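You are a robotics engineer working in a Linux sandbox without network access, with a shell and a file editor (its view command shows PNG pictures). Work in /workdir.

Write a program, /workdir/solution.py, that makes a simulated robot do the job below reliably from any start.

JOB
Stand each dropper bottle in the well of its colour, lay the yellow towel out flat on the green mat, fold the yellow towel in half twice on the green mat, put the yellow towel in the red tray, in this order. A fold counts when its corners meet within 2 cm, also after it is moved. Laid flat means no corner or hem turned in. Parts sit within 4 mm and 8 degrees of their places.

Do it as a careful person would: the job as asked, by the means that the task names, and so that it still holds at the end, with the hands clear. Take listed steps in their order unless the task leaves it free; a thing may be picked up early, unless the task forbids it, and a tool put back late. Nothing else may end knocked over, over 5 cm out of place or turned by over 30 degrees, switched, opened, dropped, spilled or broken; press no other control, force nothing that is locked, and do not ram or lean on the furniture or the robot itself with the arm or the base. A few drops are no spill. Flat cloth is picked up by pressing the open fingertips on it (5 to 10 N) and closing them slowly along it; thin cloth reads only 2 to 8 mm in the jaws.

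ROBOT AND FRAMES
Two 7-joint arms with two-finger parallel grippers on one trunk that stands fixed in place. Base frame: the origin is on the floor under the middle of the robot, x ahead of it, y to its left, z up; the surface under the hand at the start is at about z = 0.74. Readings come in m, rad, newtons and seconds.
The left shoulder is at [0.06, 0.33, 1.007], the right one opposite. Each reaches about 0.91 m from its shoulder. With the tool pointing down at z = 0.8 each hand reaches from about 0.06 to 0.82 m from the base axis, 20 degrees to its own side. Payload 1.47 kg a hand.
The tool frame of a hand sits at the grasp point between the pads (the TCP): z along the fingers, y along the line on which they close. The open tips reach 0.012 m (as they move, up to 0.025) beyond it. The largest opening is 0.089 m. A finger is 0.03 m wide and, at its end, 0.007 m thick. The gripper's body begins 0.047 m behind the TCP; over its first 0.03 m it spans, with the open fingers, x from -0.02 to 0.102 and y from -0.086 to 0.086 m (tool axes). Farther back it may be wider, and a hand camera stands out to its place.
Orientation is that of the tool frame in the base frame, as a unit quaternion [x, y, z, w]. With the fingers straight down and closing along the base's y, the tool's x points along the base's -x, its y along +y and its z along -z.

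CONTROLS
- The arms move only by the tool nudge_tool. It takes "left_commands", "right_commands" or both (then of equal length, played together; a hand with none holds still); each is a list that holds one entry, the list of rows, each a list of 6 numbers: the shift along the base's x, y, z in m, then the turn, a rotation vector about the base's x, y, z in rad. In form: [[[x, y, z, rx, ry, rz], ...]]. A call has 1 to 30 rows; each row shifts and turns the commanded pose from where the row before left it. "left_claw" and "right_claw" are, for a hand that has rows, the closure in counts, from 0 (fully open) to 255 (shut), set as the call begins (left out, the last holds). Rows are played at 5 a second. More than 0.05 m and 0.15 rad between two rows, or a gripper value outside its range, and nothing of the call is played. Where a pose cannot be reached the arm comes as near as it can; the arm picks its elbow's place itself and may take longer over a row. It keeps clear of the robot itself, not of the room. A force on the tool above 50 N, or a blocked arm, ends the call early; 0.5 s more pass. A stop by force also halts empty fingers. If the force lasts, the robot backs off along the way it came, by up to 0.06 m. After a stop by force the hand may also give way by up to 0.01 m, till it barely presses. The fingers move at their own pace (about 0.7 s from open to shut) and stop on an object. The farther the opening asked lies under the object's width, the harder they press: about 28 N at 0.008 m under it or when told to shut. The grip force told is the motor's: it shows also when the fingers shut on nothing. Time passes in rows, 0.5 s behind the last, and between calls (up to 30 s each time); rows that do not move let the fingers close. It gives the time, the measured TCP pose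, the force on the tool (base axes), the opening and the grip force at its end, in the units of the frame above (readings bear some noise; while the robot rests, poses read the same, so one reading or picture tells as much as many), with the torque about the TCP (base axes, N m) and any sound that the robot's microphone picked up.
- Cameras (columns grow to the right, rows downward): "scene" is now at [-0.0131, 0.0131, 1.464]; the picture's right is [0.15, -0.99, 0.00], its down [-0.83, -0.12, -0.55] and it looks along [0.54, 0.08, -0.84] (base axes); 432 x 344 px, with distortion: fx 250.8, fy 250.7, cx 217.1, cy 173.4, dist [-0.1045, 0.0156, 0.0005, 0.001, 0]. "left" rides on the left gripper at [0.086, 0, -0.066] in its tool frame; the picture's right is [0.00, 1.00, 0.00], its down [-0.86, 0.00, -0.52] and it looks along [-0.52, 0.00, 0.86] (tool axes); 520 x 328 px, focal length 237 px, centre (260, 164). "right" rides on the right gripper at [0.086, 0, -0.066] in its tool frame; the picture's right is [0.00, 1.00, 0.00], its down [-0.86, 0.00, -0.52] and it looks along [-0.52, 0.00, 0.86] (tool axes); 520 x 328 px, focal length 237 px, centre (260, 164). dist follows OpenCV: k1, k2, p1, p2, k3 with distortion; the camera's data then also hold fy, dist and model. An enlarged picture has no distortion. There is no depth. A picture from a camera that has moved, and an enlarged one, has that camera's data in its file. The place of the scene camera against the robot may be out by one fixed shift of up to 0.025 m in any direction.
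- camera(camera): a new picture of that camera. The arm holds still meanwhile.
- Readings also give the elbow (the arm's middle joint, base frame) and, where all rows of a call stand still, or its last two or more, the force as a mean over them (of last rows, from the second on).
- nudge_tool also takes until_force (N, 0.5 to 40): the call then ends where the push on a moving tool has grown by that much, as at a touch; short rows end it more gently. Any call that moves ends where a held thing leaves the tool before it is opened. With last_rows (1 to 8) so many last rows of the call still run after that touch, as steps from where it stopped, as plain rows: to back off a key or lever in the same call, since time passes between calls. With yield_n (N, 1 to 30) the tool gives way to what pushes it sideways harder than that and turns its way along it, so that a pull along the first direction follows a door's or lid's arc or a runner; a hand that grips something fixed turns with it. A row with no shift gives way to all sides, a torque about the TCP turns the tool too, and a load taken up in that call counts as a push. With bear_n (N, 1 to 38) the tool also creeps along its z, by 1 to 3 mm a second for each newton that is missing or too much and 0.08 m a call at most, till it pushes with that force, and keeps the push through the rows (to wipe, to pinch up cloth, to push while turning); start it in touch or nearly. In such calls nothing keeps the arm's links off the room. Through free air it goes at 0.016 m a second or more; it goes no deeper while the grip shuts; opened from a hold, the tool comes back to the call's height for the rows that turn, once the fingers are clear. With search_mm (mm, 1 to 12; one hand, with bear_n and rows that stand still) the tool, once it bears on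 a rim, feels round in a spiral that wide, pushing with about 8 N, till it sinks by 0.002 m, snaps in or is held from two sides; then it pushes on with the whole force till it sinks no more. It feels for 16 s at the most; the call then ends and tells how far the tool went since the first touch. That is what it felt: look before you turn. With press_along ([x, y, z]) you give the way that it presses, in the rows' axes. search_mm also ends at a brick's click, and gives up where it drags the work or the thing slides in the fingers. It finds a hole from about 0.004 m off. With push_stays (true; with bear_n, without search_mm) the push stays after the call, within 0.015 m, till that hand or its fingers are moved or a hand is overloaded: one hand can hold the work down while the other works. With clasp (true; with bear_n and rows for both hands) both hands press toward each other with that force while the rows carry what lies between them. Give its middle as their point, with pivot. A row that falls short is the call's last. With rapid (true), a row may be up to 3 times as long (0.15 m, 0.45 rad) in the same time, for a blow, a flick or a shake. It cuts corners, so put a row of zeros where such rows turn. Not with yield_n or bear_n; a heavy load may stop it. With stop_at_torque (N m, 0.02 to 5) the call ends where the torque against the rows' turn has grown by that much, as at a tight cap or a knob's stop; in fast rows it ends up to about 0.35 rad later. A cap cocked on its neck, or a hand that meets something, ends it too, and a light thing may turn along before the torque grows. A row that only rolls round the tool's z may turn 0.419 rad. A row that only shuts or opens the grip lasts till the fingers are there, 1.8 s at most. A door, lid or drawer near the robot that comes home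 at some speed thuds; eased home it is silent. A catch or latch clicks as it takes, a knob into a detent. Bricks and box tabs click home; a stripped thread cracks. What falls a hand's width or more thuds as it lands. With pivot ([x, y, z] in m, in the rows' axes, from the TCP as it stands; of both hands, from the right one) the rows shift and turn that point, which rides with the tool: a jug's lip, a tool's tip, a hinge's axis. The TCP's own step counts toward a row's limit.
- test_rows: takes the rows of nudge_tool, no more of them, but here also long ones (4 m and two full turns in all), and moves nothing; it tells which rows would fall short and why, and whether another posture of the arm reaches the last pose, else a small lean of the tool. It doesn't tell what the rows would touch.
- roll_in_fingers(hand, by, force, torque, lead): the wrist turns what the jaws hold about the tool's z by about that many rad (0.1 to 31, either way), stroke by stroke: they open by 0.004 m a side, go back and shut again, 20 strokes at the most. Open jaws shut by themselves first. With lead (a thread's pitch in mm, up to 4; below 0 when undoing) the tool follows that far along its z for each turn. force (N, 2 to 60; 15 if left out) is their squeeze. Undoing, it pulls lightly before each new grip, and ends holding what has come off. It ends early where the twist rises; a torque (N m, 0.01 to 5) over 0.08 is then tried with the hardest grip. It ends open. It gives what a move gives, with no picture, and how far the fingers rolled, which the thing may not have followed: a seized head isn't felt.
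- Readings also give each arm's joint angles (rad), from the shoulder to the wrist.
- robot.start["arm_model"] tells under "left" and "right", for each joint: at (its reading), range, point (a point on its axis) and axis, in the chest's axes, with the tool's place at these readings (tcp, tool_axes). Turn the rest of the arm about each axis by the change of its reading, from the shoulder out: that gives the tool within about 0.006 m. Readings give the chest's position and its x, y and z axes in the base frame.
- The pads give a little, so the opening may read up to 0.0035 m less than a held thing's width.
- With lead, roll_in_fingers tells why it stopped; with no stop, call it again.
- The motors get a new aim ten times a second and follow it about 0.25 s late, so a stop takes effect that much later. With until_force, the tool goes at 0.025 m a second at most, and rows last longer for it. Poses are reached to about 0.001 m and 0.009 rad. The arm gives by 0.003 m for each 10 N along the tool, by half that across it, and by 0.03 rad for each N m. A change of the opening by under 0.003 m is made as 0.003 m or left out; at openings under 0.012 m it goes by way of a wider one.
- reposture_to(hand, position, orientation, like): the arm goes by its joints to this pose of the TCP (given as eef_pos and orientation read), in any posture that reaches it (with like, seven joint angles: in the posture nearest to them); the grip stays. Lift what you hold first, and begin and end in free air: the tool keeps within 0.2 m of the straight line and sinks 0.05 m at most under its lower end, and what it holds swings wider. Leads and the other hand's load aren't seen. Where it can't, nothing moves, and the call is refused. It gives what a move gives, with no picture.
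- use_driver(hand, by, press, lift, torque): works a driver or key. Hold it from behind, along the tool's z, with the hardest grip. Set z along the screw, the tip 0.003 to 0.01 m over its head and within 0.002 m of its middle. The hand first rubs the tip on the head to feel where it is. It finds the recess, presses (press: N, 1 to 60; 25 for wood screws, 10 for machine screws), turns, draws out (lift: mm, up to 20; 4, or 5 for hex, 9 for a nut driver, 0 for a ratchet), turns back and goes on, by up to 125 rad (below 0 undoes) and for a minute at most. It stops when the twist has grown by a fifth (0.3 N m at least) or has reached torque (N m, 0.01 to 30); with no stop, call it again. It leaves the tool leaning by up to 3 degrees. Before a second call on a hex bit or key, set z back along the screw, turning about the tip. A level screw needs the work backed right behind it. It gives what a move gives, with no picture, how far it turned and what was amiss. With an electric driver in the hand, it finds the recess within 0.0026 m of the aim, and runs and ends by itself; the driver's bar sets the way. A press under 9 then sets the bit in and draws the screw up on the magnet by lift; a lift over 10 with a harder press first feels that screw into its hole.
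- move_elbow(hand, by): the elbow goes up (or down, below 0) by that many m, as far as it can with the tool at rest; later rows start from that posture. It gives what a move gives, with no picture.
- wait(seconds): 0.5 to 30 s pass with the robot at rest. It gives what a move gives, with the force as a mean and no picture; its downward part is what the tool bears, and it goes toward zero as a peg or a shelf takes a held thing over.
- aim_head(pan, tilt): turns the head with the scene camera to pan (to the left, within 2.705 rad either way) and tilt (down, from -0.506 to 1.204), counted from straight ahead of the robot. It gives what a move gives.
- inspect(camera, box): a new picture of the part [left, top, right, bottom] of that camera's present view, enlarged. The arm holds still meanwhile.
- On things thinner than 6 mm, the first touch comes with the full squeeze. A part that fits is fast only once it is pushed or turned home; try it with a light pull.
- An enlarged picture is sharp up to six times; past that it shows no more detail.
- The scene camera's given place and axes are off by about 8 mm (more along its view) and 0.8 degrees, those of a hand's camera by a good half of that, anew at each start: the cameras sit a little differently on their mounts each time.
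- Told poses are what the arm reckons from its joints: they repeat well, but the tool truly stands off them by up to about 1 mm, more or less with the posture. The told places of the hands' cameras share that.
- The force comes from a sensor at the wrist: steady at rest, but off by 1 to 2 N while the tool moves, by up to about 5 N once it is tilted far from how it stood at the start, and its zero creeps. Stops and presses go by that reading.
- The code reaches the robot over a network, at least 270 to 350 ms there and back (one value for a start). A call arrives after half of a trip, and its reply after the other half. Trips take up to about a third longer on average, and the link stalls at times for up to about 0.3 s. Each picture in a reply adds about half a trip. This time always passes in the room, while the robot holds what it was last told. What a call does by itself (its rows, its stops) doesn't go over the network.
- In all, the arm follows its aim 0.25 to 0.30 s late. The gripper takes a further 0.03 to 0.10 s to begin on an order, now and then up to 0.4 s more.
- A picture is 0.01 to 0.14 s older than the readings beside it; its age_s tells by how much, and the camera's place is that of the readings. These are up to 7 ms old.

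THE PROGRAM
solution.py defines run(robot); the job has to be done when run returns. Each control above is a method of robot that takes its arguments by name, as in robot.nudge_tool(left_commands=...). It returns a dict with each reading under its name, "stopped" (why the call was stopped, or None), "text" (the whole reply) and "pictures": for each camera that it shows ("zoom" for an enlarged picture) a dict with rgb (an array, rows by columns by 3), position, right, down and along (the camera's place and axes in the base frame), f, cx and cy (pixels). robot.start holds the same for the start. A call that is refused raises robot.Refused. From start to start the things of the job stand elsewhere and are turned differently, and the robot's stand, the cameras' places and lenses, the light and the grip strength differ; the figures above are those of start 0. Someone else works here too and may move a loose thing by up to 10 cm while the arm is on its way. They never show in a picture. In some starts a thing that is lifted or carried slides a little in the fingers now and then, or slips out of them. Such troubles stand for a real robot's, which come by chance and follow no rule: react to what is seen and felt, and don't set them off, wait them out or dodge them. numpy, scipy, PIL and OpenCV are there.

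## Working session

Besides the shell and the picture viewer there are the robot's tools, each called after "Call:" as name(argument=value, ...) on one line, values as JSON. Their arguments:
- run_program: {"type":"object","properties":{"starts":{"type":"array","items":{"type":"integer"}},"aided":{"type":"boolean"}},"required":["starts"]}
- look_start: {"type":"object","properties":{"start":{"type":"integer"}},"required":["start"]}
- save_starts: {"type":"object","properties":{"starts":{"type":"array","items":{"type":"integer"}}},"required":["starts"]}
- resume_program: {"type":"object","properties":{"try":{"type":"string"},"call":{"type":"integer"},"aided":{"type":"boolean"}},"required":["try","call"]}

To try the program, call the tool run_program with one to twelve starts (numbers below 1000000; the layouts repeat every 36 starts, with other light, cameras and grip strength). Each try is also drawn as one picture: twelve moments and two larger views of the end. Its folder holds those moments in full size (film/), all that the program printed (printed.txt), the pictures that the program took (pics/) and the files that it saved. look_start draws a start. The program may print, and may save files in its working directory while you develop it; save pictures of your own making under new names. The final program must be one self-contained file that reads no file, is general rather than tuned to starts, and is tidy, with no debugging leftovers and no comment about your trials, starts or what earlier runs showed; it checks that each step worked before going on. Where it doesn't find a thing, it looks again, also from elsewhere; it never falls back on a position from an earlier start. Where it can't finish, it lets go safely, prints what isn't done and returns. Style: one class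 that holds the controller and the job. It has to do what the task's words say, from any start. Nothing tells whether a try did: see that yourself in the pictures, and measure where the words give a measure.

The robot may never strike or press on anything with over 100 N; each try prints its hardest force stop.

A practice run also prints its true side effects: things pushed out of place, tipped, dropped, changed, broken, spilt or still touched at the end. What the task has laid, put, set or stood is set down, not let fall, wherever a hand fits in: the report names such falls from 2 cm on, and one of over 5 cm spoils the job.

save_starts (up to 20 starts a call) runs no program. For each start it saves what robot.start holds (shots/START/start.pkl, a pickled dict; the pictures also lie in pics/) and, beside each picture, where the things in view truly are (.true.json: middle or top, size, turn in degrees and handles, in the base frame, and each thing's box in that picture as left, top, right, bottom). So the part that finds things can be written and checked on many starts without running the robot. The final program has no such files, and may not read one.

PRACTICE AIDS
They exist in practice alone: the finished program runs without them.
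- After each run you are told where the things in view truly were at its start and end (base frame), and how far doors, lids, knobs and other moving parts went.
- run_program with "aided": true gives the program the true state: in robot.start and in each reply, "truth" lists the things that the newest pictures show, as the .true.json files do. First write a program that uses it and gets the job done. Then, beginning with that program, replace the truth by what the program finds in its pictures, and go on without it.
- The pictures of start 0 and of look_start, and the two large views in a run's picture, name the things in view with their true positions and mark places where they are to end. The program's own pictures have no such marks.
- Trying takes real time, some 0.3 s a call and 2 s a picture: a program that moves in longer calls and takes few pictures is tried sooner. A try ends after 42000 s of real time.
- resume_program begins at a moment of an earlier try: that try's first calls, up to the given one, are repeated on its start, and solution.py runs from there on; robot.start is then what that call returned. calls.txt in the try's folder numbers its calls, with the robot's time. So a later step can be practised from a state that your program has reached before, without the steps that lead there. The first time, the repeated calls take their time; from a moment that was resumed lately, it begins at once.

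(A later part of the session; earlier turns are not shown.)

```bash
cd /workdir; cat src/head.py src/core.py
```

```text
"""Racks the dropper bottles, then spreads the towel, folds it twice and puts it in the tray."""
from itertools import combinations, product

import cv2
import numpy as np
from scipy import ndimage
from scipy.optimize import least_squares, linear_sum_assignment, minimize
from scipy.spatial.transform import Rotation

HANDS = ('left', 'right')
SIDE = {'left': 1.0, 'right': -1.0}
UP = np.array([0.0, 0.0, 1.0])
RED, GREEN, BLUE = range(3)
JAW_SPAN = 0.089
CAMERA_AT = np.array([0.086, 0.0, -0.066])  # in the tool frame
SIGHT = 0.32                                # tool tilt at which its camera has a clear view straight down
# Balls that enclose a hand: x, y, z in the tool frame, and radius.
HAND_BALLS = np.array([
    [0, 0, -0.02, 0.022], [0, 0.035, -0.06, 0.022], [0, -0.035, -0.06, 0.022],
    [0, 0.025, -0.1, 0.036], [0, -0.025, -0.1, 0.036], [0, 0, -0.15, 0.045],
    [-0.05, 0, -0.11, 0.028], [0.086, 0, -0.068, 0.022], [0.06, 0, -0.1, 0.015]])
TOWEL_SIDE = 0.3
PINCH = 0.03                                # opening for a pinch of cloth


class Job:
    """The controller of the two arms, and the job done with it."""

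    def __init__(self, robot):
        self.robot = robot
        self.state = robot.start
        self.model = {hand: self.read_model(hand) for hand in HANDS}
        self.mount = {hand: np.eye(4) for hand in HANDS}
        self.lens = {hand: self.read_lens(hand) for hand in HANDS}
        self.table_z = 0.74
        self.mat_z = 0.742
        self.wall_y = self.model['left']['point'][0, 1] + 0.16  # taken as near until it is seen
        self.boxes = []
        self.wood = None
        self.mat = self.mat_size = self.mat_yaw = None

    # ------------------------------------------------------------------ poses

    @staticmethod
    def frame(place, yaw=0.0, tilt=0.0):
        """Tool pointing down, its camera side towards yaw, its fingers tilted that way."""
        pose = np.eye(4)
        pose[:3, :3] = Rotation.from_euler('ZYX', [yaw, -tilt, np.pi]).as_matrix()
        pose[:3, 3] = place
        return pose

    @staticmethod
    def moved(pose, shift=(0, 0, 0), turn=(0, 0, 0), to=None):
        """The pose shifted (or put at a place) and turned about the base's axes."""
        new = pose.copy()
        new[:3, :3] = Rotation.from_rotvec(turn).as_matrix() @ pose[:3, :3]
        new[:3, 3] = (pose[:3, 3] if to is None else np.asarray(to)) + shift
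        return new

    @staticmethod
    def step(a, b):
        """Shift and rotation vector from pose(s) a to pose(s) b."""
        turn = Rotation.from_matrix(b[..., :3, :3] @ np.swapaxes(a[..., :3, :3], -1, -2))
        return np.concatenate([b[..., :3, 3] - a[..., :3, 3], turn.as_rotvec()], -1)

    @staticmethod
    def unit(vector):
        return vector / (np.linalg.norm(vector, axis=-1, keepdims=True) + 1e-12)

    @staticmethod
    def heading(vector):
        return np.arctan2(vector[1], vector[0])

    @staticmethod
    def towards(angle):
        return np.array([np.cos(angle), np.sin(angle)])

    @staticmethod
    def tip_reach(opening):
        """How far the finger tips stand beyond the TCP."""
        return 0.025 - 0.013 * (opening / JAW_SPAN) ** 3

    def pose(self, hand):
        pose = np.eye(4)
        pose[:3, :3] = Rotation.from_quat(self.state[hand + '_orientation']).as_matrix()
        pose[:3, 3] = self.state[hand + '_eef_pos']
        return pose

    def joints(self, hand):
        return np.array(self.state[hand + '_joint angles'])

    def width(self, hand):
        return self.state[hand + '_width']

    def force(self, hand):
        return np.array(self.state[hand + '_ft_force'])

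    # ------------------------------------------------------------- kinematics

    def read_model(self, hand):
        start = self.robot.start
        model = {key: np.array(value, float) for key, value in start['arm_model'][hand].items()}
        model['point'] += start['chest position']
        model['tcp'] += start['chest position']
        model['axis'] = self.unit(model['axis'])
        model['tool_axes'] = Rotation.from_matrix(model['tool_axes'].T).as_matrix()
        return model

    def forward(self, hand, q):
        """Joint points, joint axes and tool poses for a stack of postures."""
        model = self.model[hand]
        turn, shift = np.tile(np.eye(3), (len(q), 1, 1)), np.zeros((len(q), 3))
        points, axes = np.zeros((2, len(q), 7, 3))
        for j in range(7):
            points[:, j] = turn @ model['point'][j] + shift
            axes[:, j] = turn @ model['axis'][j]
            spin = Rotation.from_rotvec(axes[:, j] * (q[:, [j]] - model['at'][j])).as_matrix()
            turn = spin @ turn
            shift = np.einsum('nij,nj->ni', spin, shift - points[:, j]) + points[:, j]
        tool = np.tile(np.eye(4), (len(q), 1, 1))
        tool[:, :3, :3] = turn @ model['tool_axes']
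        tool[:, :3, 3] = turn @ model['tcp'] + shift
        return points, axes, tool

    def inverse(self, hand, q, poses, swivel=None, rounds=3):
        """Postures near q for the poses, and the misses. Swivel swings the elbow inwards."""
        low, high = self.model[hand]['range'].T
        scale = np.array([1, 1, 1, 0.3, 0.3, 0.3])
        for _ in range(rounds):
            points, axes, tool = self.forward(hand, q)
            error = self.step(tool, poses) * scale
            miss = np.linalg.norm(error, axis=1)
            slope = np.concatenate([np.cross(axes, tool[:, None, :3, 3] - points), axes], 2) * scale
            if swivel is not None:
                line = self.unit(points[:, 4] - points[:, 0])
                inward = self.unit(np.cross(line, UP)) * SIDE[hand]
                upward = np.cross(inward, line) * SIDE[hand]
                a, b = (((points[:, 3] - points[:, 0]) * v).sum(1, keepdims=True) for v in (inward, upward))
                across = (inward * b - upward * a) / (a * a + b * b)
                swing = (np.cross(axes, points[:, [3]] - points) * across[:, None]).sum(2, keepdims=True)
                swing[:, 3:] = 0
                slope = np.concatenate([slope, 0.1 * swing], 2)
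                error = np.c_[error, 0.1 * (swivel - np.arctan2(a, b)[:, 0])]
            normal = slope.transpose(0, 2, 1) @ slope + 1e-4 * np.eye(error.shape[1])
            change = (slope @ np.linalg.solve(normal, error[..., None]))[..., 0]
            change *= np.minimum(1, 0.4 / (np.abs(change).max(1, keepdims=True) + 1e-9))
            q = np.clip(q + change, low, high)
        return q, miss

    def follow(self, hand, q, paths, parts=6):
        """The postures an arm runs through along straight paths, and its worst miss."""
        trail, worst = [q], np.zeros(len(q))
        for k in range(paths.shape[1] - 1):
            step = self.step(paths[:, k], paths[:, k + 1])
            for share in np.arange(1, parts + 1) / parts:
                poses = paths[:, k].copy()
                poses[:, :3, 3] += share * step[:, :3]
                poses[:, :3, :3] = Rotation.from_rotvec(share * step[:, 3:]).as_matrix() @ poses[:, :3, :3]
                q, miss = self.inverse(hand, q, poses, rounds=4)
                worst = np.maximum(worst, miss)
                trail.append(q)
        return np.stack(trail, 1), worst

    def balls(self, hand, q):
        """Balls (x, y, z, radius) around an arm: base to forearm, wrist, then hand."""
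        points, axes, tool = self.forward(hand, q.reshape(-1, 7))
        shoulder, elbow, wrist, flange = (points[:, j] for j in (0, 3, 4, 6))
        hub, bulge, back, cheek = (SIDE[hand] * axes[:, j] for j in (1, 3, 4, 5))
        arm = [(shoulder - 0.2 * UP, 0.065), (shoulder - 0.1 * UP, 0.065), (shoulder, 0.065),
               (shoulder + 0.055 * hub, 0.06), ((shoulder + elbow) / 2, 0.06), (elbow, 0.06),
               (elbow + 0.08 * bulge, 0.062), (wrist + 0.27 * back + 0.055 * bulge, 0.062),
               (wrist + 0.17 * back, 0.055), (wrist + 0.08 * back + 0.04 * cheek, 0.045),
               (wrist + 0.055 * cheek, 0.05), (wrist, 0.05), (flange - 0.11 * tool[:, :3, 2], 0.045),
               (flange - 0.04 * tool[:, :3, 2], 0.045)]
        arm += [(tool[:, :3, :3] @ ball[:3] + tool[:, :3, 3], ball[3]) for ball in HAND_BALLS]
        balls = np.stack([np.c_[centre, np.full(len(centre), radius)] for centre, radius in arm], 1)
        return balls.reshape(q.shape[:-1] + balls.shape[1:])

    @staticmethod
    def gap(a, b):
        """The least distance between two sets of balls."""
        a, b = a[..., :, None, :], b[..., None, :, :]
        return (np.linalg.norm(a[..., :3] - b[..., :3], axis=-1) - a[..., 3] - b[..., 3]).min((-1, -2))

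    @staticmethod
    def squeeze(room, least, easy):
        """A cost that is zero with easy room, one with the least, and prohibitive below."""
        return np.clip((easy - room) / (easy - least), 0, None) ** 2 + 100 * (room < least)

    def strain(self, hand, q, balls):
        """The cost of postures for being near joint limits, the room or the robot itself."""
        low, high = self.model[hand]['range'].T
        centres, radii = balls[..., :3], balls[..., 3]
        cost = self.squeeze(np.minimum(q - low, high - q).min(-1), 0.15, 0.75)
        cost += self.squeeze(q[..., 3], 0.6, 0.9)
        cost += self.squeeze(self.gap(balls[..., :5, :], balls[..., 9:, :]), 0.005, 0.04)
        mast = np.linalg.norm(centres[..., :2] - [-0.04, 0], axis=-1) - radii - 0.05
        cost += self.squeeze(mast.min(-1), 0.0, 0.03)
        cost += self.squeeze((centres[..., 4:, 2] - radii[..., 4:]).min(-1) - self.table_z, 0.003, 0.01)
        cost += self.squeeze(self.wall_y - (centres[..., 1] + radii).max(-1), 0.004, 0.035)
        for near, far in self.boxes:
            outside = np.maximum(np.maximum(near - centres, centres - far), 0)
            cost += self.squeeze((np.linalg.norm(outside, axis=-1) - radii).min(-1), 0.002, 0.015)
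        return cost

    def in_reach(self, hand, pose):
        """The pose, its tool tipped away from the shoulder as far as the reach demands."""
        shoulder = self.model[hand]['point'][0]
        axis = self.unit(np.cross(pose[:3, 3] - shoulder, UP))
        for angle in np.arange(0, 1.4, 0.05):
            tipped = self.moved(pose, turn=axis * angle)
            along = tipped[:3, 2]
            span = tipped[:3, 3] - 0.247 * along - shoulder
            if np.hypot(span @ along, np.linalg.norm(np.cross(span, along)) - 0.076) < 0.615:
                break
        return tipped

    # --------------------------------------------------------------- planning

    def rate(self, hand, paths, costs):
        """Rates each path from several postures; the first of each is the one rows lead to."""
        paths, now = np.array(paths), self.joints(hand)
        count = len(paths)
        lead = np.stack([np.tile(self.pose(hand), (count, 1, 1)), paths[:, 0]], 1)
        by_rows, miss = self.follow(hand, np.tile(now, (count, 1)), lead, parts=10)
        entries, misses = [by_rows], [miss]
        swivels = (0.35, 0.7, 1.05) if hand == 'left' else (-0.4, 0.0, 0.5)
        for swivel, bend in product(swivels, (-1, 1)):
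            seed = np.array([1.4 * bend * np.sign(swivel), 0.6 * bend, -1.4 * bend * np.sign(swivel), 1.9, 0, 1.3, 0])
            q, miss = self.inverse(hand, np.tile(seed, (count, 1)), paths[:, 0], swivel, rounds=18)
            entries.append(now + np.linspace(0, 1, 11)[:, None] * (q - now)[:, None])
            misses.append(miss)
        entry, miss = np.concatenate(entries), np.concatenate(misses)
        index = np.tile(np.arange(count), len(entries))
        by_joints = np.arange(len(index)) >= count
        keep = miss < 0.002
        entry, index, by_joints = entry[keep], index[keep], by_joints[keep]
        if not len(index):
            return []
        trail, miss = self.follow(hand, entry[:, -1], paths[index])
        balls, entry_balls = self.balls(hand, trail), self.balls(hand, entry)
        on_entry = self.strain(hand, entry, entry_balls)
        heights = entry_balls[:, :, -len(HAND_BALLS), 2]
        sag = heights[:, [0, -1]].min(1) - heights.min(1)
        cost = (np.asarray(costs)[index] + self.strain(hand, trail, balls).max(1) + 100 * (miss > 0.002)
                + 0.3 * np.maximum(on_entry.max(1) - on_entry[:, 0], 0) + 30 * (sag > 0.035)
                + 0.15 * by_joints + 0.02 * np.abs(entry[:, -1] - now).sum(1))
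        return [dict(index=index[k], path=paths[index[k]], posture=entry[k, -1], by_joints=by_joints[k],
                     cost=cost[k], balls=balls[k], entry=entry_balls[k]) for k in np.argsort(cost)[:40]]

    def plan(self, choices):
        """Picks for each hand one of its (paths, costs), clear of the other arm; None if none is."""
        rated = {hand: [option for option in self.rate(hand, *choices[hand]) if option['cost'] < 25]
                 for hand in choices}
        best, least = None, 25.0
        for options in product(*rated.values()):
            plan = dict(zip(rated, options))
            cost = sum(option['cost'] for option in options)
            if cost >= least:
                continue
            left, right = (plan.get(hand) or dict.fromkeys(
                ('entry', 'balls'), self.balls(hand, self.joints(hand)[None])) for hand in HANDS)
            cost += self.squeeze(self.gap(left['balls'], right['balls']).min(), 0.004, 0.04)
            left_first = min(self.gap(left['entry'], right['entry'][:1]).min(),
                             self.gap(left['entry'][-1:], right['entry']).min())
            right_first = min(self.gap(left['entry'][:1], right['entry']).min(),
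                              self.gap(left['entry'], right['entry'][-1:]).min())
            cost += 0.3 * self.squeeze(max(left_first, right_first), 0.004, 0.04)
            if cost < least:
                order = HANDS if left_first > right_first else HANDS[::-1]
                best, least = {hand: plan[hand] for hand in order if hand in plan}, cost
        return best

    def enter(self, plan, opening=None):
        """Brings the hands to the first poses of a plan, in the planned postures."""
        for hand, option in plan.items():
            first = option['path'][0]
            if option['by_joints']:
                self.reposture(hand, first, option['posture'])
            if not self.move({hand: [first]}, opening=opening):
                return False
        return True

    def travel(self, hand, poses, costs=None, opening=None):
        """Takes a free hand to the easiest of the poses."""
        plan = self.plan({hand: ([[pose] for pose in poses], costs or [0.0] * len(poses))})
        return plan is not None and self.enter(plan, opening)

    # ----------------------------------------------------------------- motion

    def call(self, control, **arguments):
        reply = getattr(self.robot, control)(**arguments)
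        if 'left_eef_pos' in reply:
            self.state = reply
        return reply

    def reposture(self, hand, pose, posture):
        try:
            self.call('reposture_to', hand=hand, position=pose[:3, 3].tolist(), like=posture.tolist(),
                      orientation=Rotation.from_matrix(pose[:3, :3]).as_quat().tolist())
        except self.robot.Refused:
            return False
        return not self.state['stopped']

    def play(self, rows, opening=None, **options):
        """Plays rows for one or both hands; False if a call was cut short."""
        for first in range(0, len(next(iter(rows.values()))), 30):
            arguments = dict(options)
            for hand in rows:
                arguments[hand + '_commands'] = [np.asarray(rows[hand][first:first + 30], float).tolist()]
                if opening is not None:
                    arguments[hand + '_claw'] = int(np.clip(round(255 * (1 - opening / JAW_SPAN)), 0, 255))
            reply = self.call('nudge_tool', **arguments)
            if reply['stopped'] or 'out of reach' in reply['text']:
                return False
        return True

    def move(self, paths, speed=0.24, settle=0, **options):
        """Moves the hands together in straight lines through their poses."""
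        steps = {hand: self.step(np.array([self.pose(hand), *path[:-1]]), np.array(path))
                 for hand, path in paths.items()}
        stack = np.array(list(steps.values()))
        counts = np.maximum(np.linalg.norm(stack[..., :3], axis=-1) / (0.2 * speed),
                            np.linalg.norm(stack[..., 3:], axis=-1) / 0.14).max(0)
        counts = np.maximum(np.ceil(counts), 1).astype(int)
        rows = {hand: np.r_[np.repeat(step / counts[:, None], counts, 0), np.zeros((settle, 6))]
                for hand, step in steps.items()}
        return self.play(rows, **options)

    def shift(self, hands, by, **options):
        return self.move({hand: [self.moved(self.pose(hand), by)] for hand in hands}, **options)

    def stay(self, hands, rows=1, **options):
        return self.play({hand: np.zeros((rows, 6)) for hand in hands}, **options)

    def park(self, hand):
        """Lifts a free hand and takes it to its own side, out of the other's way."""
        self.rise([hand])
        place = np.array([0.33, 0.3 if hand == 'left' else -0.4, 1.08])
        if np.linalg.norm(self.pose(hand)[:3, 3] - place) > 0.02:
            self.travel(hand, [self.frame(place, yaw) for yaw in (0.0, -0.6, 0.6)], [0.0, 0.1, 0.1])

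    def rise(self, hands, height=0.2):
        low = [hand for hand in hands if self.pose(hand)[2, 3] < self.table_z + height - 0.01]
        if low:
            tops = {hand: self.moved(self.pose(hand), to=[*self.pose(hand)[:2, 3], self.table_z + height])
                    for hand in low}
            self.move({hand: [self.in_reach(hand, top)] for hand, top in tops.items()})

    def unfold_arms(self):
        """Swings the left elbow away from the wall, then turns both hands' cameras outwards."""
        pose = self.pose('left')
        elbow = self.state['left_elbow']
        if elbow[1] > 0.25:
            posture, _ = self.inverse('left', self.joints('left')[None], pose[None], 0.5, rounds=18)
            self.reposture('left', pose, posture[0])
        self.park('right')
        self.park('left')
```

```bash
cd /workdir; cat src/vision.py src/survey.py
```

```text
    # ----------------------------------------------------------------- vision

    def shoot(self, camera, box=None):
        """A new picture, with its camera's told frame (right, down, along, place)."""
        if box is None:
            picture = self.call('camera', camera=camera)['pictures'][camera]
        else:
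            picture = self.call('inspect', camera=camera, box=[int(v) for v in box])['pictures']['zoom']
        told = np.eye(4)
        told[:3, :3] = Rotation.from_matrix(
            np.column_stack([picture[key] for key in ('right', 'down', 'along')])).as_matrix()
        told[:3, 3] = picture['position']
        return dict(picture, told=told, camera=camera)

    def eye(self, picture):
        """Where the picture's camera truly stood."""
        return picture['told'] @ self.mount.get(picture['camera'], np.eye(4))

    def project(self, picture, points):
        eye = self.eye(picture)
        local = (np.asarray(points) - eye[:3, 3]) @ eye[:3, :3]
        flat = local[..., :2] / np.maximum(local[..., 2:], 1e-3)
        if 'dist' in picture:
            radius = np.minimum((flat ** 2).sum(-1, keepdims=True), 3.0)
            flat = flat * (1 + picture['dist'][0] * radius + picture['dist'][1] * radius ** 2)
        return flat * picture['f'] + [picture['cx'] - 0.5, picture['cy'] - 0.5]

    def cast(self, picture, pixels, height):
        """Where the rays through pixels of an undistorted picture meet a level plane."""
        eye = self.eye(picture)
        flat = (np.asarray(pixels, float) - [picture['cx'] - 0.5, picture['cy'] - 0.5]) / picture['f']
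        rays = np.concatenate([flat, np.ones(flat.shape[:-1] + (1,))], -1) @ eye[:3, :3].T
        return eye[:3, 3] + rays * (height - eye[2, 3]) / rays[..., 2:]

    def sample(self, picture, points, image=None):
        """The picture's colours at points in space; NaN where it does not show them."""
        image = picture['rgb'].astype(np.float32) if image is None else image
        pixels = self.project(picture, points).astype(np.float32)
        grid = pixels.reshape(-1, pixels.shape[-2], 2)
        values = cv2.remap(image, grid[..., 0], grid[..., 1], cv2.INTER_LINEAR,
                           borderMode=cv2.BORDER_CONSTANT, borderValue=(np.nan,) * 4)
        return values.reshape(pixels.shape[:-1] + image.shape[2:])

    def in_sight(self, picture, points):
        """Which points a hand camera's plain picture shows clear of its rim and the open fingers."""
        u, v = np.moveaxis(self.project(picture, points) - [picture['cx'], picture['cy']], -1, 0)
        return ((np.abs(u) < picture['cx'] - 4) & (np.abs(v) < picture['cy'] - 4)
                & ((v < 0.18 * picture['f']) | (np.abs(u) < 0.3 * picture['f'])))

    @staticmethod
    def grid(centre, half, cell, height):
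        """Points of a level raster: rows run along x, columns along y."""
        half = np.broadcast_to(half, 2)
        x, y = (centre[k] + np.arange(-half[k], half[k], cell) for k in (0, 1))
        return np.stack([*np.meshgrid(x, y, indexing='ij'), np.full((len(x), len(y)), height)], -1)

    def vantage(self, target, distance, yaw, tilt):
        """The tool pose whose camera has the target in the clear part of its view."""
        pose = self.frame(target, yaw, tilt)
        sight = np.array([-np.sin(SIGHT), 0, np.cos(SIGHT)])
        return self.moved(pose, -pose[:3, :3] @ (CAMERA_AT + distance * sight))

    def look_at(self, hand, target, distance, yaws=(0.0,), tilts=(SIGHT,)):
        """Aims a hand's camera, preferring the yaws and tilts named first."""
        choices = list(product(enumerate(yaws), enumerate(tilts)))
        poses = [self.vantage(target, distance, yaw, tilt) for (_, yaw), (_, tilt) in choices]
        return self.travel(hand, poses, [0.4 * (i + j) for (i, _), (j, _) in choices], opening=JAW_SPAN)

    def enlarge(self, hand, points):
        """An enlarged picture of the part of a hand camera's view that holds the points."""
        lens = self.lens[hand]
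        told = self.pose(hand) @ lens['told']
        pixels = self.project(dict(lens, told=told), points).reshape(-1, 2)
        size = np.array(lens['rgb'].shape[1::-1])
        half = size * np.clip((np.ptp(pixels, axis=0) / size).max() / 2, 1 / 12, 1 / 2)
        middle = np.clip((pixels.min(0) + pixels.max(0)) / 2, half, size - half)
        return self.shoot(hand, [*(middle - half), *(middle + half)])

    def read_lens(self, hand):
        """A hand camera's data, with its told frame in the tool's."""
        picture = self.shoot(hand)
        return dict(picture, told=np.linalg.inv(self.pose(hand)) @ picture['told'])

    # ----------------------------------------------------------------- survey

    @staticmethod
    def ratio(colours, a, b):
        """How much one colour channel outweighs another, from -1 to 1."""
        return (colours[..., a] - colours[..., b]) / (colours[..., a] + colours[..., b] + 6)

    @staticmethod
    def largest(mask):
        """The largest patch of a mask, its holes filled."""
        labels, count = ndimage.label(mask)
        if not count:
            return mask
        return ndimage.binary_fill_holes(labels == 1 + np.argmax(np.bincount(labels.ravel())[1:]))

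    @staticmethod
    def rectangle(points):
        """Centre, sides and yaw (within 45 degrees) of the least rectangle around points."""
        centre, sides, angle = cv2.minAreaRect(np.float32(points[:, :2] * 1000))
        quarters = round(angle / 90)
        sides = sides[::-1] if quarters % 2 else sides
        return np.array(centre) / 1000, np.array(sides) / 1000, np.radians(angle - 90 * quarters)

    def spot_mat(self, picture):
        """Finds the mat roughly."""
        points = self.grid([0.6, 0.1], [0.55, 0.7], 0.004, self.mat_z)
        colours = self.sample(picture, points)
        green = (self.ratio(colours, GREEN, RED) > 0.12) & (self.ratio(colours, GREEN, BLUE) > -0.02)
        green = self.largest(ndimage.binary_opening(ndimage.binary_closing(green), iterations=3))
        if green.sum() * 0.004 ** 2 < 0.04:
            return False
        self.mat, self.mat_size, self.mat_yaw = self.rectangle(points[green])
        return True

    def mat_edges(self, picture, reach):
        """Pixels on the mat's four edges, and for each the number of its edge."""
        found, sides = [], []
        across = np.arange(-reach - 0.006, reach + 0.006, 0.0005)
        for side in range(4):
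            out = self.towards(self.mat_yaw + side * np.pi / 2)
            along = np.linspace(-0.47, 0.47, 30)[:, None] * self.mat_size[1 - side % 2] * [-out[1], out[0]]
            places = (self.mat + along)[:, None] + (self.mat_size[side % 2] / 2 + across)[:, None] * out
            points = np.concatenate([places, np.full(places.shape[:2] + (1,), self.mat_z)], -1)
            for line, colours in zip(points, self.sample(picture, points)):
                green = np.nan_to_num(self.ratio(colours, GREEN, RED))
                k = 12 + np.argmax(np.convolve(green, np.repeat([-1, 1], 12), 'valid')[:-1])
                inner, outer = colours[k - 12:k - 6].mean(0), colours[k + 6:k + 12].mean(0)
                if (self.ratio(inner, GREEN, RED) > 0.1 and outer[RED] > 1.5 * inner[RED]
                        and -0.25 < self.ratio(outer, GREEN, RED) < -0.02):
                    share = (outer[RED] - colours[k - 6:k + 6, RED]) / (outer[RED] - inner[RED])
                    offset = np.clip(share, 0, 1).sum() - 6.5
                    found.append(self.project(picture, line[k] + offset * (line[1] - line[0])))
                    sides.append(side)
        return np.reshape(found, (-1, 2)), np.array(sides, int)

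    def calibrate(self, pictures):
        """Fits the mat and how the hand cameras truly sit to the mat's edges in all pictures."""
        def adopt(values):
            self.mat, self.mat_size, self.mat_yaw, self.mat_z = values[:2], values[2:4], values[4], values[5]
            for hand, error in zip(HANDS, values[6:].reshape(2, 6)):
                self.mount[hand] = self.moved(np.eye(4), error[:3], error[3:])

        def misfit(values):
            adopt(values)
            errors = [values[6:] / np.tile(np.repeat([0.005, 0.008], 3), 2), (values[:6] - guess) / 0.05]
            for picture, (pixels, sides) in zip(pictures, edges):
                points = self.cast(picture, pixels, self.mat_z)
                out = self.towards(self.mat_yaw + sides * np.pi / 2).T
                errors.append((((points[:, :2] - self.mat) * out).sum(1) - self.mat_size[sides % 2] / 2) / 0.002)
            return np.concatenate(errors)

        guess = np.r_[self.mat, self.mat_size, self.mat_yaw, self.mat_z]
        values = np.r_[guess, np.zeros(12)]
        for reach in (0.06, 0.02, 0.004):
            edges = [self.mat_edges(picture, reach) for picture in pictures]
            fit = least_squares(misfit, values, loss='soft_l1', f_scale=0.5, x_scale=0.01)
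            values = fit.x
            adopt(values)
        self.table_z = self.mat_z - 0.002
        return np.median(np.abs(fit.fun[18:])) * 0.002 if len(fit.fun) > 60 else np.inf

    def find_wall(self, picture):
        """The wall stands just behind the table's left edge."""
        points = self.grid(self.mat + [0, 0.42], [0.16, 0.2], 0.002, self.table_z)
        wood = np.ma.median(np.ma.masked_invalid(self.ratio(self.sample(picture, points), RED, BLUE)), 0)
        drop = np.convolve(wood.filled(np.nan), np.repeat([-1, 1], 6) / 6, 'valid')
        if np.nanmax(drop) > 0.08:
            self.wall_y = points[0, np.nanargmax(drop) + 6, 1] + 0.017

    def survey(self):
        """Finds the mat and the wall, and calibrates both hand cameras on the way."""
        self.unfold_arms()
        for pan, tilt in ((None, None), (0.1, 0.95), (-0.4, 0.9), (0.5, 0.9)):
            if pan is not None:
                self.call('aim_head', pan=pan, tilt=tilt)
            if self.spot_mat(self.shoot('scene')):
                break
        else:
            return False
        pictures = []
        for hand in ('right', 'left'):
            for (x, y), distance, yaws, tilts in (
                    ((0, 0.12), 0.42, (0,), (SIGHT, 0.55, 0.8)),
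                    ((0.08, -0.1), 0.33, (-1.4, -1.0, -0.6), (SIGHT, 0.6)),
                    ((0.08, 0.0), 0.3, (0,), (0.9, 0.7, 0.5)),
                    ((-0.08, 0.0), 0.3, (1.4, 1.0, 0.6), (SIGHT, 0.6)),
                    ((0.1, 0.18), 0.28, (0, -0.3), (SIGHT, 0.55, 0.8))):
                target = [*(self.mat + [x, y * SIDE[hand]]), self.mat_z]
                if self.look_at(hand, target, distance, np.multiply(yaws, SIDE[hand]), tilts):
                    pictures.append(self.shoot(hand))
            if hand == 'right':
                self.park(hand)
        if self.calibrate(pictures) > 0.0015:
            return False
        self.find_wall(next(picture for picture in pictures if picture['camera'] == 'left'))
        return True
```

```bash
cd /workdir; cat src/towel.py; cat dev/build.py dev/dbg.py dev/x3.py dev/x4.py dev/g.py
```

```text
    # ------------------------------------------------------- seeing the towel

    def on_mat(self, points, margin=0.0):
        axes = np.array([self.towards(self.mat_yaw), self.towards(self.mat_yaw + np.pi / 2)])
        return (np.abs((points[..., :2] - self.mat) @ axes.T) < self.mat_size / 2 - margin).all(-1)

    def cloth_mask(self, picture, points):
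        """Which points of a raster show the towel."""
        colours = cv2.GaussianBlur(self.sample(picture, points), (3, 3), 0)
        warmth, redness, yellowness = (self.ratio(colours, *pair) for pair in ((RED, BLUE), (RED, GREEN), (GREEN, BLUE)))
        wood = ~self.on_mat(points, -0.01) & (redness > 0.02) & (redness < 0.2) & (yellowness > 0.05)
        if self.wood is None:
            self.wood = np.percentile(yellowness[wood], 35)
        yellow = (yellowness > self.wood + 0.1) & (np.abs(redness - 0.08) < 0.13)
        yellow |= self.on_mat(points, 0.003) & (warmth > self.wood + 0.05)
        for near, far in self.boxes:
            yellow &= ~((points[..., :2] > near[:2]) & (points[..., :2] < far[:2])).all(-1)
        return self.largest(ndimage.binary_opening(ndimage.binary_closing(yellow, iterations=2), iterations=1))

    def see_towel(self, centre):
        """Looks down on the towel and gives its shape; None if it is not there."""
        self.park('left')
        for _ in range(3):
            if not self.look_at('right', [*centre, self.mat_z], 0.45, (0, 0.3), (0.45, SIGHT, 0.6, 0.8)):
                return None
            picture = self.shoot('right')
            points = self.grid(centre, [0.3, 0.42], 0.001, self.mat_z + 0.002)
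            self.wood = None
            mask = self.cloth_mask(picture, points)
            if mask.sum() < 4000:
                return None
            low, high = points[mask].min(0), points[mask].max(0)
            if self.in_sight(picture, points[mask]).all():
                picture = self.enlarge('right', list(product(*zip(low - 0.015, high + 0.015))))
                mask = self.cloth_mask(picture, points)
                break
            centre = (low + high)[:2] / 2
        return self.shape(mask, points[0, 0, :2], picture)

    def shape(self, mask, origin, picture):
        """Mask, outline (anticlockwise, in steps of 1 mm), area and middle of the cloth."""
        contour = max(cv2.findContours(mask.astype(np.uint8), cv2.RETR_EXTERNAL, cv2.CHAIN_APPROX_NONE)[0], key=len)
        line = ndimage.gaussian_filter1d(contour[:, 0, ::-1].astype(float), 1.5, axis=0, mode='wrap')
        if cv2.contourArea(np.float32(line), True) < 0:
            line = line[::-1]
        run = np.r_[0, np.cumsum(np.linalg.norm(np.diff(line, axis=0), axis=1))]
        line = np.column_stack([np.interp(np.arange(0, run[-1]), run, column) for column in line.T])
        return dict(mask=mask, origin=origin, outline=origin + line / 1000, area=mask.sum() / 1e6,
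                    middle=origin + np.argwhere(mask).mean(0) / 1000, picture=picture)

    @staticmethod
    def covers(towel, places):
        cells = np.moveaxis((places - towel['origin']) * 1000, -1, 0)
        return ndimage.map_coordinates(towel['mask'].astype(np.float32), cells, order=1)

    @staticmethod
    def bulge(line):
        """How far a line strays from its chord."""
        chord = line[-1] - line[0]
        return np.abs((line - line[0]) @ [chord[1], -chord[0]]).max() / (np.linalg.norm(chord) + 1e-9)

    def tips(self, towel):
        """The points of the outline that jut out, each rated for being a true corner."""
        line = towel['outline']

        def angles(span):
            ahead, behind = (np.roll(line, k, 0) - line for k in (-span, span))
            return (self.heading(behind.T) - self.heading(ahead.T)) % (2 * np.pi)

        near, far = angles(8), angles(22)
        blend = near + far
        found = []
        for k in np.flatnonzero((blend == ndimage.minimum_filter1d(blend, 41, mode='wrap')) & (far < 2.5)):
            ahead, behind = (line[(k + sign * np.arange(3, 45)) % len(line)] for sign in (1, -1))
            crooked = self.bulge(ahead) + self.bulge(behind)
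            odd = (max(far[k] - 1.65, (1.5 - far[k]) / 3, 0) / 0.35) ** 2 + (max(near[k] - 1.85, 0) / 0.35) ** 2
            inward = self.heading(self.unit(ahead[22] - line[k]) + self.unit(behind[22] - line[k]))
            found.append(dict(index=k, place=line[k], inward=inward, angle=far[k],
                              rating=1 / (1 + odd + (crooked / 0.008) ** 2)))
        return found

    # ----------------------------------------------------- handling the towel

    def pinch_pose(self, place, yaw, tilt, opening):
        """The tool pose whose finger tips rest on the mat either side of a place."""
        pose = self.frame([*place, self.mat_z], yaw, tilt)
        return self.moved(pose, pose[:3, :3] @ [0.015 * np.sign(tilt), 0, -self.tip_reach(opening)])

    def pinches(self, towel, tip):
        """Tool poses that pinch the cloth close to a tip with both fingers on it, and their costs."""
        places = self.grid(tip['place'], 0.045, 0.002, 0)[..., :2].reshape(-1, 2)
        places = places[self.covers(towel, places) > 0.5]
        distances = np.linalg.norm(places - tip['place'], axis=1)
        poses, costs = [], []
        for twist, tilts in product((0, -0.4, 0.4, -0.8, 0.8), ((0.0,), (-0.5, -0.25, 0.25, 0.5))):
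            yaw = tip['inward'] + twist
            lengths = np.linspace(-0.015, 0.015, 11) if tilts[0] == 0 else np.linspace(-0.005, 0.005, 3)
            share = [self.covers(towel, places[:, None] + lengths[:, None] * self.towards(yaw)
                                 + side * (PINCH / 2 + 0.007) * self.towards(yaw + np.pi / 2)).mean(1)
                     for side in (-1, 1)]
            fit = distances + 0.2 * np.maximum(0.6 - np.minimum(*share), 0)
            best = np.argmin(fit)
            for flip, tilt in product((0, np.pi), tilts):
                poses.append(self.pinch_pose(places[best], yaw + flip, tilt, PINCH))
                costs.append(40 * fit[best] + 0.5 * abs(twist) + 1.2 * abs(tilt))
        return poses, costs

    def pinch(self, plan, opening=PINCH):
        """Presses the open finger tips on the cloth and shuts them; gives the hands that hold it."""
        if not self.enter(plan, opening):
            return []
        if not self.move({hand: [self.moved(plan[hand]['path'][1], 0.012 * UP)] for hand in plan}, speed=0.12):
            return []
        press = dict(bear_n=7, press_along=[0, 0, -1])
        self.stay(plan, 7, **press)
        self.stay(plan, 3, opening=0, **press)
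        return [hand for hand in plan if self.width(hand) > 0.001]

    def let_go(self, hands, opening=PINCH):
        """Sets the held cloth down, smoothes the pinch out and lifts the fingers off it."""
        press = dict(bear_n=3, press_along=[0, 0, -1])
        self.stay(hands, 4, **press)
        self.stay(hands, 3, opening=opening, **press)
        self.shift(hands, 0.05 * UP, speed=0.12)
        self.rise(hands, 0.14)

    def held_at(self, hand, grip, place, height, turn=0.0):
        """The pose that takes the finger tips of a grip to a place, turned about the upright."""
        pose = self.moved(grip, turn=turn * UP, to=[*place, self.mat_z + height + 0.025])
        for _ in range(2):
            pose = self.in_reach(hand, pose)
            lowest = 0.025 * pose[:3, 2] - [0, 0, 0.015 * abs(pose[2, 0])]
            pose[:3, 3] = np.array([*place, self.mat_z + height]) - lowest
        return pose

    def trail(self, towel, tip, hand='right'):
        """Lifts the towel by one tip and draws it out across the mat."""
        poses, costs = self.pinches(towel, tip)
        way = -SIDE[hand] * np.array([0, 1.0])
        lane = self.mat - [0.03, 0]
        paths, rated = [], []
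        for pose, cost in zip(poses, costs):
            ideal = (self.heading(way) - tip['inward'] + np.pi) % (2 * np.pi) - np.pi
            for turn in (ideal, ideal / 2, ideal - np.sign(ideal) * 2 * np.pi):
                paths.append([self.moved(pose, 0.09 * UP), pose, self.held_at(hand, pose, pose[:2, 3], 0.2),
                              self.held_at(hand, pose, lane + 0.13 * way, 0.36, turn / 2),
                              self.held_at(hand, pose, lane - 0.09 * way, 0.07, turn),
                              self.held_at(hand, pose, lane - 0.17 * way, 0.008, turn)])
                rated.append(cost + 0.5 * (turn == ideal / 2))
        plan = self.plan({hand: (paths, rated)})
        if plan is None:
            return False
        path = plan[hand]['path']
        done = bool(self.pinch(plan)) and self.move({hand: path[2:4]}, settle=2) and self.move({hand: path[4:]})
        if done:
            self.let_go([hand])
        else:
            self.stay([hand], 2, opening=PINCH)
            self.rise([hand])
        return done

    def spread_plan(self, towel, pair):
        """Plans to lift two tips (left hand's first), stretch them and lay the towel down."""
        span = pair[0]['place'] - pair[1]['place']
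        way = np.sign((towel['middle'] - pair[0]['place']) @ [span[1], -span[0]])
        apart = np.linalg.norm(span)
        choices = {}
        for hand, tip in zip(HANDS, pair):
            side = SIDE[hand]
            turn = self.heading([way, -side]) - tip['inward']
            turn = (turn + np.pi) % (2 * np.pi) - np.pi
            poses, costs = self.pinches(towel, tip)
            paths = []
            for pose in poses:
                wide = side * (TOWEL_SIDE / 2 - 0.015)
                narrow = side * max(apart / 2 - 0.015, 0.075)
                paths.append([self.moved(pose, 0.07 * UP), pose, self.held_at(hand, pose, pose[:2, 3], 0.1),
                              self.held_at(hand, pose, self.mat + [0.15 * way, narrow], 0.3, turn),
                              self.held_at(hand, pose, self.mat + [0.15 * way, wide], 0.3, turn),
                              self.held_at(hand, pose, self.mat + [-0.06 * way, wide], 0.05, turn),
                              self.held_at(hand, pose, self.mat + [-0.125 * way, wide], 0.006, turn)])
            choices[hand] = (paths, costs)
        return self.plan(choices)

    def spread(self, plan):
        """Carries out a spread_plan; gives how far apart the hands got, or None if the cloth got away."""
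        paths = {hand: plan[hand]['path'] for hand in HANDS}
        held = self.pinch(plan)
        if len(held) == 2 and self.move({hand: paths[hand][2:4] for hand in HANDS}, speed=0.2, settle=1):
            self.move({hand: [self.moved(self.pose(hand), [0, SIDE[hand] * 0.18 - paths[hand][3][1, 3] + self.mat[1], 0])]
                       for hand in HANDS}, speed=0.025, until_force=3)
            offsets = {hand: [0, self.pose(hand)[1, 3] - paths[hand][4][1, 3] - SIDE[hand] * 0.002, 0] for hand in HANDS}
            apart = self.pose('left')[1, 3] - self.pose('right')[1, 3]
            self.watch('taut')
            if self.move({hand: [self.moved(pose, offsets[hand]) for pose in paths[hand][5:]] for hand in HANDS}, speed=0.2):
                self.let_go(HANDS)
                return apart
        self.stay(HANDS, 2, opening=PINCH)
        self.rise(HANDS)
        return None

    def pairs(self, towel):
        """Pairs of tips, the likeliest to be neighbouring corners first."""
        line, rated = towel['outline'], []
        for a, b in combinations(self.tips(towel), 2):
            apart = np.linalg.norm(a['place'] - b['place'])
            if apart < 0.13:
                continue
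            arcs = (line[a['index']:b['index'] + 1], np.r_[line[b['index']:], line[:a['index'] + 1]])
            crooked = min(self.bulge(arc) for arc in arcs)
            length = np.exp(-((apart - TOWEL_SIDE) / (0.03 if apart > TOWEL_SIDE else 0.08)) ** 2)
            rated.append(((0.3 + a['rating']) * (0.3 + b['rating']) * length / (1 + (crooked / 0.04) ** 2), a, b))
        return sorted(rated, key=lambda entry: -entry[0])
import sys,pickle,os
parts=[p for p in ('head','core','vision','survey','bottles','towel','fold','tail') if os.path.exists(f'/workdir/src/{p}.py')]
s=''.join(open(f'/workdir/src/{p}.py').read() for p in parts)
if len(sys.argv)>1:
    tab={k:pickle.load(open(f'/workdir/shots/{k}/start.pkl','rb'))['left_eef_pos'][:2] for k in range(36)}
    d=pickle.load(open('/workdir/shots/3/start.pkl','rb'))
    s+=f"\n\nSTARTS={tab}\nMODEL={ {k:d[k] for k in ('arm_model','chest position')} }\n"
    s+=open('/workdir/dev/dbg.py').read()
    for f in sys.argv[1:]: s+=open(f).read()
open('/workdir/solution.py','w').write(s)
compile(s,'solution.py','exec')
import time, pickle, traceback
def which(robot): return min(STARTS,key=lambda k:np.abs(np.array(STARTS[k])-robot.start['left_eef_pos'][:2]).sum())
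class Dbg(Job):
    def __init__(s, robot):
        s.T={}; s.n=0; s.t0=time.time(); s.npic=0
        for k,v in MODEL.items(): robot.start.setdefault(k,v)
        s.note(robot.start)
        Job.__init__(s,robot)
    def note(s,o):
        for t in o.get('truth',[]) or []: s.T.setdefault(t['name'],{}).update(t)
    def log(s,m):
        with open('log.txt','a') as f: f.write(str(m)+'\n')
    def call(s,control,**kw):
        s.n+=1
        try: o=Job.call(s,control,**kw)
        except s.robot.Refused as e: s.log(f'   ({s.n} {control}) REFUSED {str(e)[:200]}'); raise
        s.note(o)
        extra=[l[:130] for l in o['text'].split('\n') if not l.startswith(('time:','left_','right_','chest','head pan','left joints','right joints','taken','hardest press','stops so far')) and 'as much as was asked' not in l]
        if extra and control!='inspect': s.log(f"   ({s.n} {control}) "+' / '.join(extra))
        return o
    def say(s,msg,hands=()):
        out=f"[{s.n} t={s.state['time']:.0f} r={time.time()-s.t0:.0f}] {msg}"
        for k in hands: out+=f" | {k[0]} {s.state[k+'_eef_pos']} F{s.state[k+'_ft_force']} w{s.state[k+'_width']}"
        s.log(out)
    def truth(s):
        t=s.T.get('yellow towel')
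        if t: s.log(f"    towel {t['own_corners']} open {t['lies_open']} top {t['top_z']} "+str({k:v for k,v in t.items() if k not in ('name','centre','own_corners','lies_open','top_z','corners','box')} or ''))
        return t and np.array(t['own_corners'])
    def keep(s,name,**data):
        s.npic+=1
        pickle.dump(dict(data,truth={k:dict(v) for k,v in s.T.items()},mount=s.mount,mat=s.mat,n=s.n,state={k:v for k,v in s.state.items() if k not in ('pictures','truth')}),open(f'd{s.npic:03d}_{name}.pkl','wb'))
    def plan(s,choices):
        t=time.process_time(); p=Job.plan(s,choices)
        if p is None: s.log(f'   plan FAILED {[(h,len(c[0])) for h,c in choices.items()]} best '+str({h:[round(float(o["cost"]),1) for o in s.rate(h,*choices[h])[:2]] for h in choices}))
        elif max(o['cost'] for o in p.values())>3 or time.process_time()-t>4: s.log('   plan '+str({h:(int(o['index']),round(float(o['cost']),2),bool(o['by_joints'])) for h,o in p.items()})+f' cpu {time.process_time()-t:.1f}')
        return p
    def fake_survey(s):
        m=np.array(s.T['green mat']['top']); s.mat=m[:2]; s.wall_y=m[1]+0.475
        s.boxes=[(np.array([m[0]+0.05,m[1]+0.19,0.7]),np.array([m[0]+0.19,m[1]+0.36,0.85])),(np.array([m[0]-0.22,m[1]+0.19,0.7]),np.array([m[0]+0.19,m[1]+0.45,0.82]))]
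def run(robot):
    b=X(robot)
    try: b.go()
    except Exception: b.log(traceback.format_exc()); print(traceback.format_exc()[-600:])
def _watch(s,name):
    s.say(name,HANDS); s.truth()
Dbg.watch=_watch
def _see(s,c):
    t=Job.see_towel(s,c); s.say('seen '+(f"area {t['area']:.4f}" if t else 'NONE')); s.truth()
    if t: s.keep('towel',towel=t,geo=(s.mat,s.mat_size,s.mat_yaw,s.mat_z,s.wall_y))
    return t
Dbg.see_towel=_see
def _pinch(s,plan,opening=PINCH):
    r=Job.pinch(s,plan,opening); s.say(f'pinched {r} '+str({h:(int(o['index']),round(float(o['cost']),1)) for h,o in plan.items()}),list(plan)); s.truth(); return r
Dbg.pinch=_pinch
def _adopt(s,geo,mount):
    s.mat,s.mat_size,s.mat_yaw,s.mat_z,s.wall_y=[np.array(g) if isinstance(g,list) else g for g in geo]; s.mount={h:np.array(m) for h,m in mount.items()}; m=s.mat; s.table_z=s.mat_z-0.002
    s.boxes=[(np.array([m[0]-0.22,m[1]+0.185,0.7]),np.array([m[0]+0.19,m[1]+0.45,0.83]))]
Dbg.adopt=_adopt
class X(Dbg):
    def quad(s,t):
        c,sz,yaw=s.rectangle(t['outline']); out={}
        for sx,sy in product((-1,1),(-1,1)):
            d=sx*s.towards(yaw)+sy*s.towards(yaw+np.pi/2); out[sx,sy]=t['outline'][np.argmax(t['outline']@d)]
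        return out
    def stroke(s,spec,F=6,w=0.0,speed=0.03):
        ch={}
        for h,(p,q) in spec.items():
            yaw=s.heading(q-p)+np.pi/2 if np.linalg.norm(q-p)>1e-4 else 0; paths=[]; costs=[]
            for f,t in product((0,np.pi,np.pi/2,-np.pi/2),(0,0.25,-0.25,0.45,-0.45)):
                a,b=s.pinch_pose(p,yaw+f,t,w),s.pinch_pose(q,yaw+f,t,w); paths.append([s.moved(a,0.06*UP),a,b]); costs.append(3*abs(t)+0.4*(abs(f)==np.pi/2))
            ch[h]=(paths,costs)
        plan=s.plan(ch)
        if not plan: return
        s.enter(plan,w); s.move({h:[s.moved(plan[h]['path'][1],0.006*UP)] for h in plan})
        press=dict(bear_n=F,press_along=[0,0,-1]); s.stay(plan,4,**press)
        s.move({h:[s.moved(s.pose(h),[*(q-p),0])] for h,(p,q) in spec.items()},speed=speed,**press); s.say('stroked',HANDS)
        s.shift(HANDS,0.05*UP,speed=0.12); s.rise(HANDS,0.14)
    def close(s,p):
        if s.look_at('right',[*p,s.mat_z],0.2,(0,0.5,-0.5),(0.7,0.9,0.5)): s.keep('grip',pic=s.enlarge('right',s.grid(p,0.05,0.0499,s.mat_z)))
    def go(s):
        s.adopt(*GEO)
        t=s.see_towel(s.mat); Q=s.quad(t); s.close(Q[1,-1]); u=s.unit(Q[1,-1]-Q[-1,1])
        # 1 diagonal pull of corner b
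        s.stroke({'left':(Q[-1,1]+u*.05,)*2,'right':(Q[1,-1]-u*.014,Q[1,-1]+u*.02)})
        t=s.see_towel(s.mat); Q=s.quad(t); s.close(Q[1,-1]); e=s.unit(Q[1,-1]-Q[-1,-1]); f=s.unit(Q[1,-1]-Q[1,1])
        # 2 pull along the right hem
        s.stroke({'left':(Q[-1,-1]+e*.03-f*.02,)*2,'right':(Q[1,-1]-e*.01-f*.012,Q[1,-1]+e*.02-f*.012)})
        t=s.see_towel(s.mat); Q=s.quad(t); s.close(Q[1,-1])
        # 3 clean pinches across, w=.045 F=10 at the near corners, lay again
        for kind,w,F in (('x',0.04,9),):
            ch={}
            for h in HANDS:
                sy=int(SIDE[h]); p=Q[-1,sy]; u=s.unit(Q[1,sy]-p); v=s.unit(Q[-1,-sy]-p)
                c=p+u*(w/2+0.022)+v*0.018; yaw=s.heading(u)+np.pi/2
                P=[s.pinch_pose(c,yaw+f,0,w) for f in (0,np.pi)]; ch[h]=([[s.moved(p,0.06*UP),p] for p in P],[0,0])
            plan=s.plan(ch); s.enter(plan,w); s.move({h:[s.moved(plan[h]['path'][1],0.008*UP)] for h in plan})
            press=dict(bear_n=F,press_along=[0,0,-1]); s.stay(plan,5,**press); s.stay(plan,3,opening=0,**press); s.watch('pinched')
            G={h:s.moved(s.pose(h),turn=-UP*(s.heading(Q[-1,1]-Q[-1,-1])-np.pi/2)) for h in HANDS}
            s.move({h:[s.held_at(h,G[h],s.mat+[-0.03,SIDE[h]*0.115],0.2),s.held_at(h,G[h],s.mat+[0.14,SIDE[h]*0.115],0.27)] for h in HANDS})
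            s.move({h:[s.moved(s.pose(h),[0,SIDE[h]*0.03,0])] for h in HANDS},speed=0.025,until_force=3); s.watch('taut')
            a=(s.pose('left')[1,3]-s.pose('right')[1,3])/2-0.002
            s.keep('grip',pic=s.shoot('scene',[110,50,250,160]))
            s.move({h:[s.held_at(h,G[h],s.mat+[x,SIDE[h]*a],z) for x,z in ((-0.05,0.07),(-0.135,0.03),(-0.105,0.004))] for h in HANDS},speed=0.2)
            for h in HANDS: s.keep('grip',pic=s.shoot(h))
            press=dict(bear_n=6,press_along=[0,0,-1]); s.stay(HANDS,4,**press); s.stay(HANDS,3,opening=w+0.015,**press); s.shift(HANDS,0.05*UP,speed=0.12); s.rise(HANDS,0.14)
        t=s.see_towel(s.mat); Q=s.quad(t); s.close(Q[-1,-1]); s.close(Q[-1,1])
class X(Dbg):
    def quad(s,t):
        c,sz,yaw=s.rectangle(t['outline']); out={}
        for sx,sy in product((-1,1),(-1,1)):
            d=sx*s.towards(yaw)+sy*s.towards(yaw+np.pi/2); out[sx,sy]=t['outline'][np.argmax(t['outline']@d)]
        return out
    def turn_over(s,spec,w,F,name,roll={},top=0.1):
        "spec: hand -> (point on hem, where it is to go, margin)"
        ch={}
        for h,(p,q,m) in spec.items():
            u=s.unit(q-p); a=p+u*(m+w/2); b=q-u*(m+w); paths=[]; costs=[]
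            for f,t in product((0,np.pi),(0,0.2,-0.2)):
                g=s.pinch_pose(a,s.heading(u)+np.pi/2+f,t,w); g=s.moved(g,turn=np.array([u[1],-u[0],0])*roll.get(h,0))
                paths.append([s.moved(g,0.06*UP),g]+[s.held_at(h,g,a+(b-a)*(1-np.cos(k))/2,0.014*k/np.pi+top*np.sin(k)) for k in np.linspace(0,np.pi,7)[1:]]); costs.append(5*abs(t))
            ch[h]=(paths,costs)
        plan=s.plan(ch); H=list(plan)
        s.enter(plan,w); s.move({h:[s.moved(plan[h]['path'][1],0.01*UP)] for h in H})
        press=dict(bear_n=F,press_along=[0,0,-1]); s.stay(H,5,**press); s.stay(H,3,opening=0,**press); s.watch(name+' pinched')
        for h in H: s.keep('grip',pic=s.shoot(h,[130,120,390,284]))
        ok=s.move({h:plan[h]['path'][2:] for h in H},speed=0.15,settle=1); s.watch(f'over {ok}')
        for h in H: s.keep('grip',pic=s.shoot(h,[130,120,390,284]))
        s.stay(H,3,opening=0.06); s.watch('open'); s.shift(H,0.05*UP,speed=0.1); s.rise(H,0.14)
    def close(s,p):
        if s.look_at('right',[*p,s.mat_z],0.25,(0,0.5,-0.5),(0.9,0.7,0.5)): s.keep('grip',pic=s.shoot('right'))
    def go(s):
        s.adopt(*GEO)
        t=s.see_towel(s.mat); Q=s.quad(t); v=s.unit(Q[-1,1]-Q[-1,-1])
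        s.turn_over({h:(Q[-1,SIDE[h]]-SIDE[h]*v*0.016,Q[1,SIDE[h]]-SIDE[h]*v*0.016,{'left':0.009,'right':-0.002}[h]) for h in HANDS},0.038,9,'fold1',roll={'right':0.04})
        t=s.see_towel(s.mat); Q=s.quad(t); s.close(t['middle']); s.park('right')
        s.turn_over({'left':((Q[-1,1]+Q[1,1])/2,(Q[-1,-1]+Q[1,-1])/2,0.009)},0.04,9,'fold2')
        t=s.see_towel(s.mat); s.close(t['middle'])
GEO=[[0.6102658547903134, 0.12462356180005137], [0.3595895641147057, 0.35963054119099197], -0.0006871983154193133, 0.7415603995331208, 0.5976235618000515],{'left': [[0.9999213889988431, 0.0015819887848584188, 0.01243837345108707, -0.0033315025184448], [-0.0016086182036621204, 0.9999964351706461, 0.002131195315893447, 0.0034103315471767158], [-0.01243495758332019, -0.00215103637445337, 0.9999203692656814, -0.0009165899974264721], [0.0, 0.0, 0.0, 1.0]], 'right': [[0.9999777720973614, 0.00325213084237572, 0.005820563218604167, 0.0004203851058819702], [-0.0032287460706647182, 0.9999866972149376, -0.004022510655305565, 0.0012895663774284637], [-0.005833567519868632, 0.004003628122709232, 0.9999749699126705, -0.004086195138972776], [0.0, 0.0, 0.0, 1.0]]}
```

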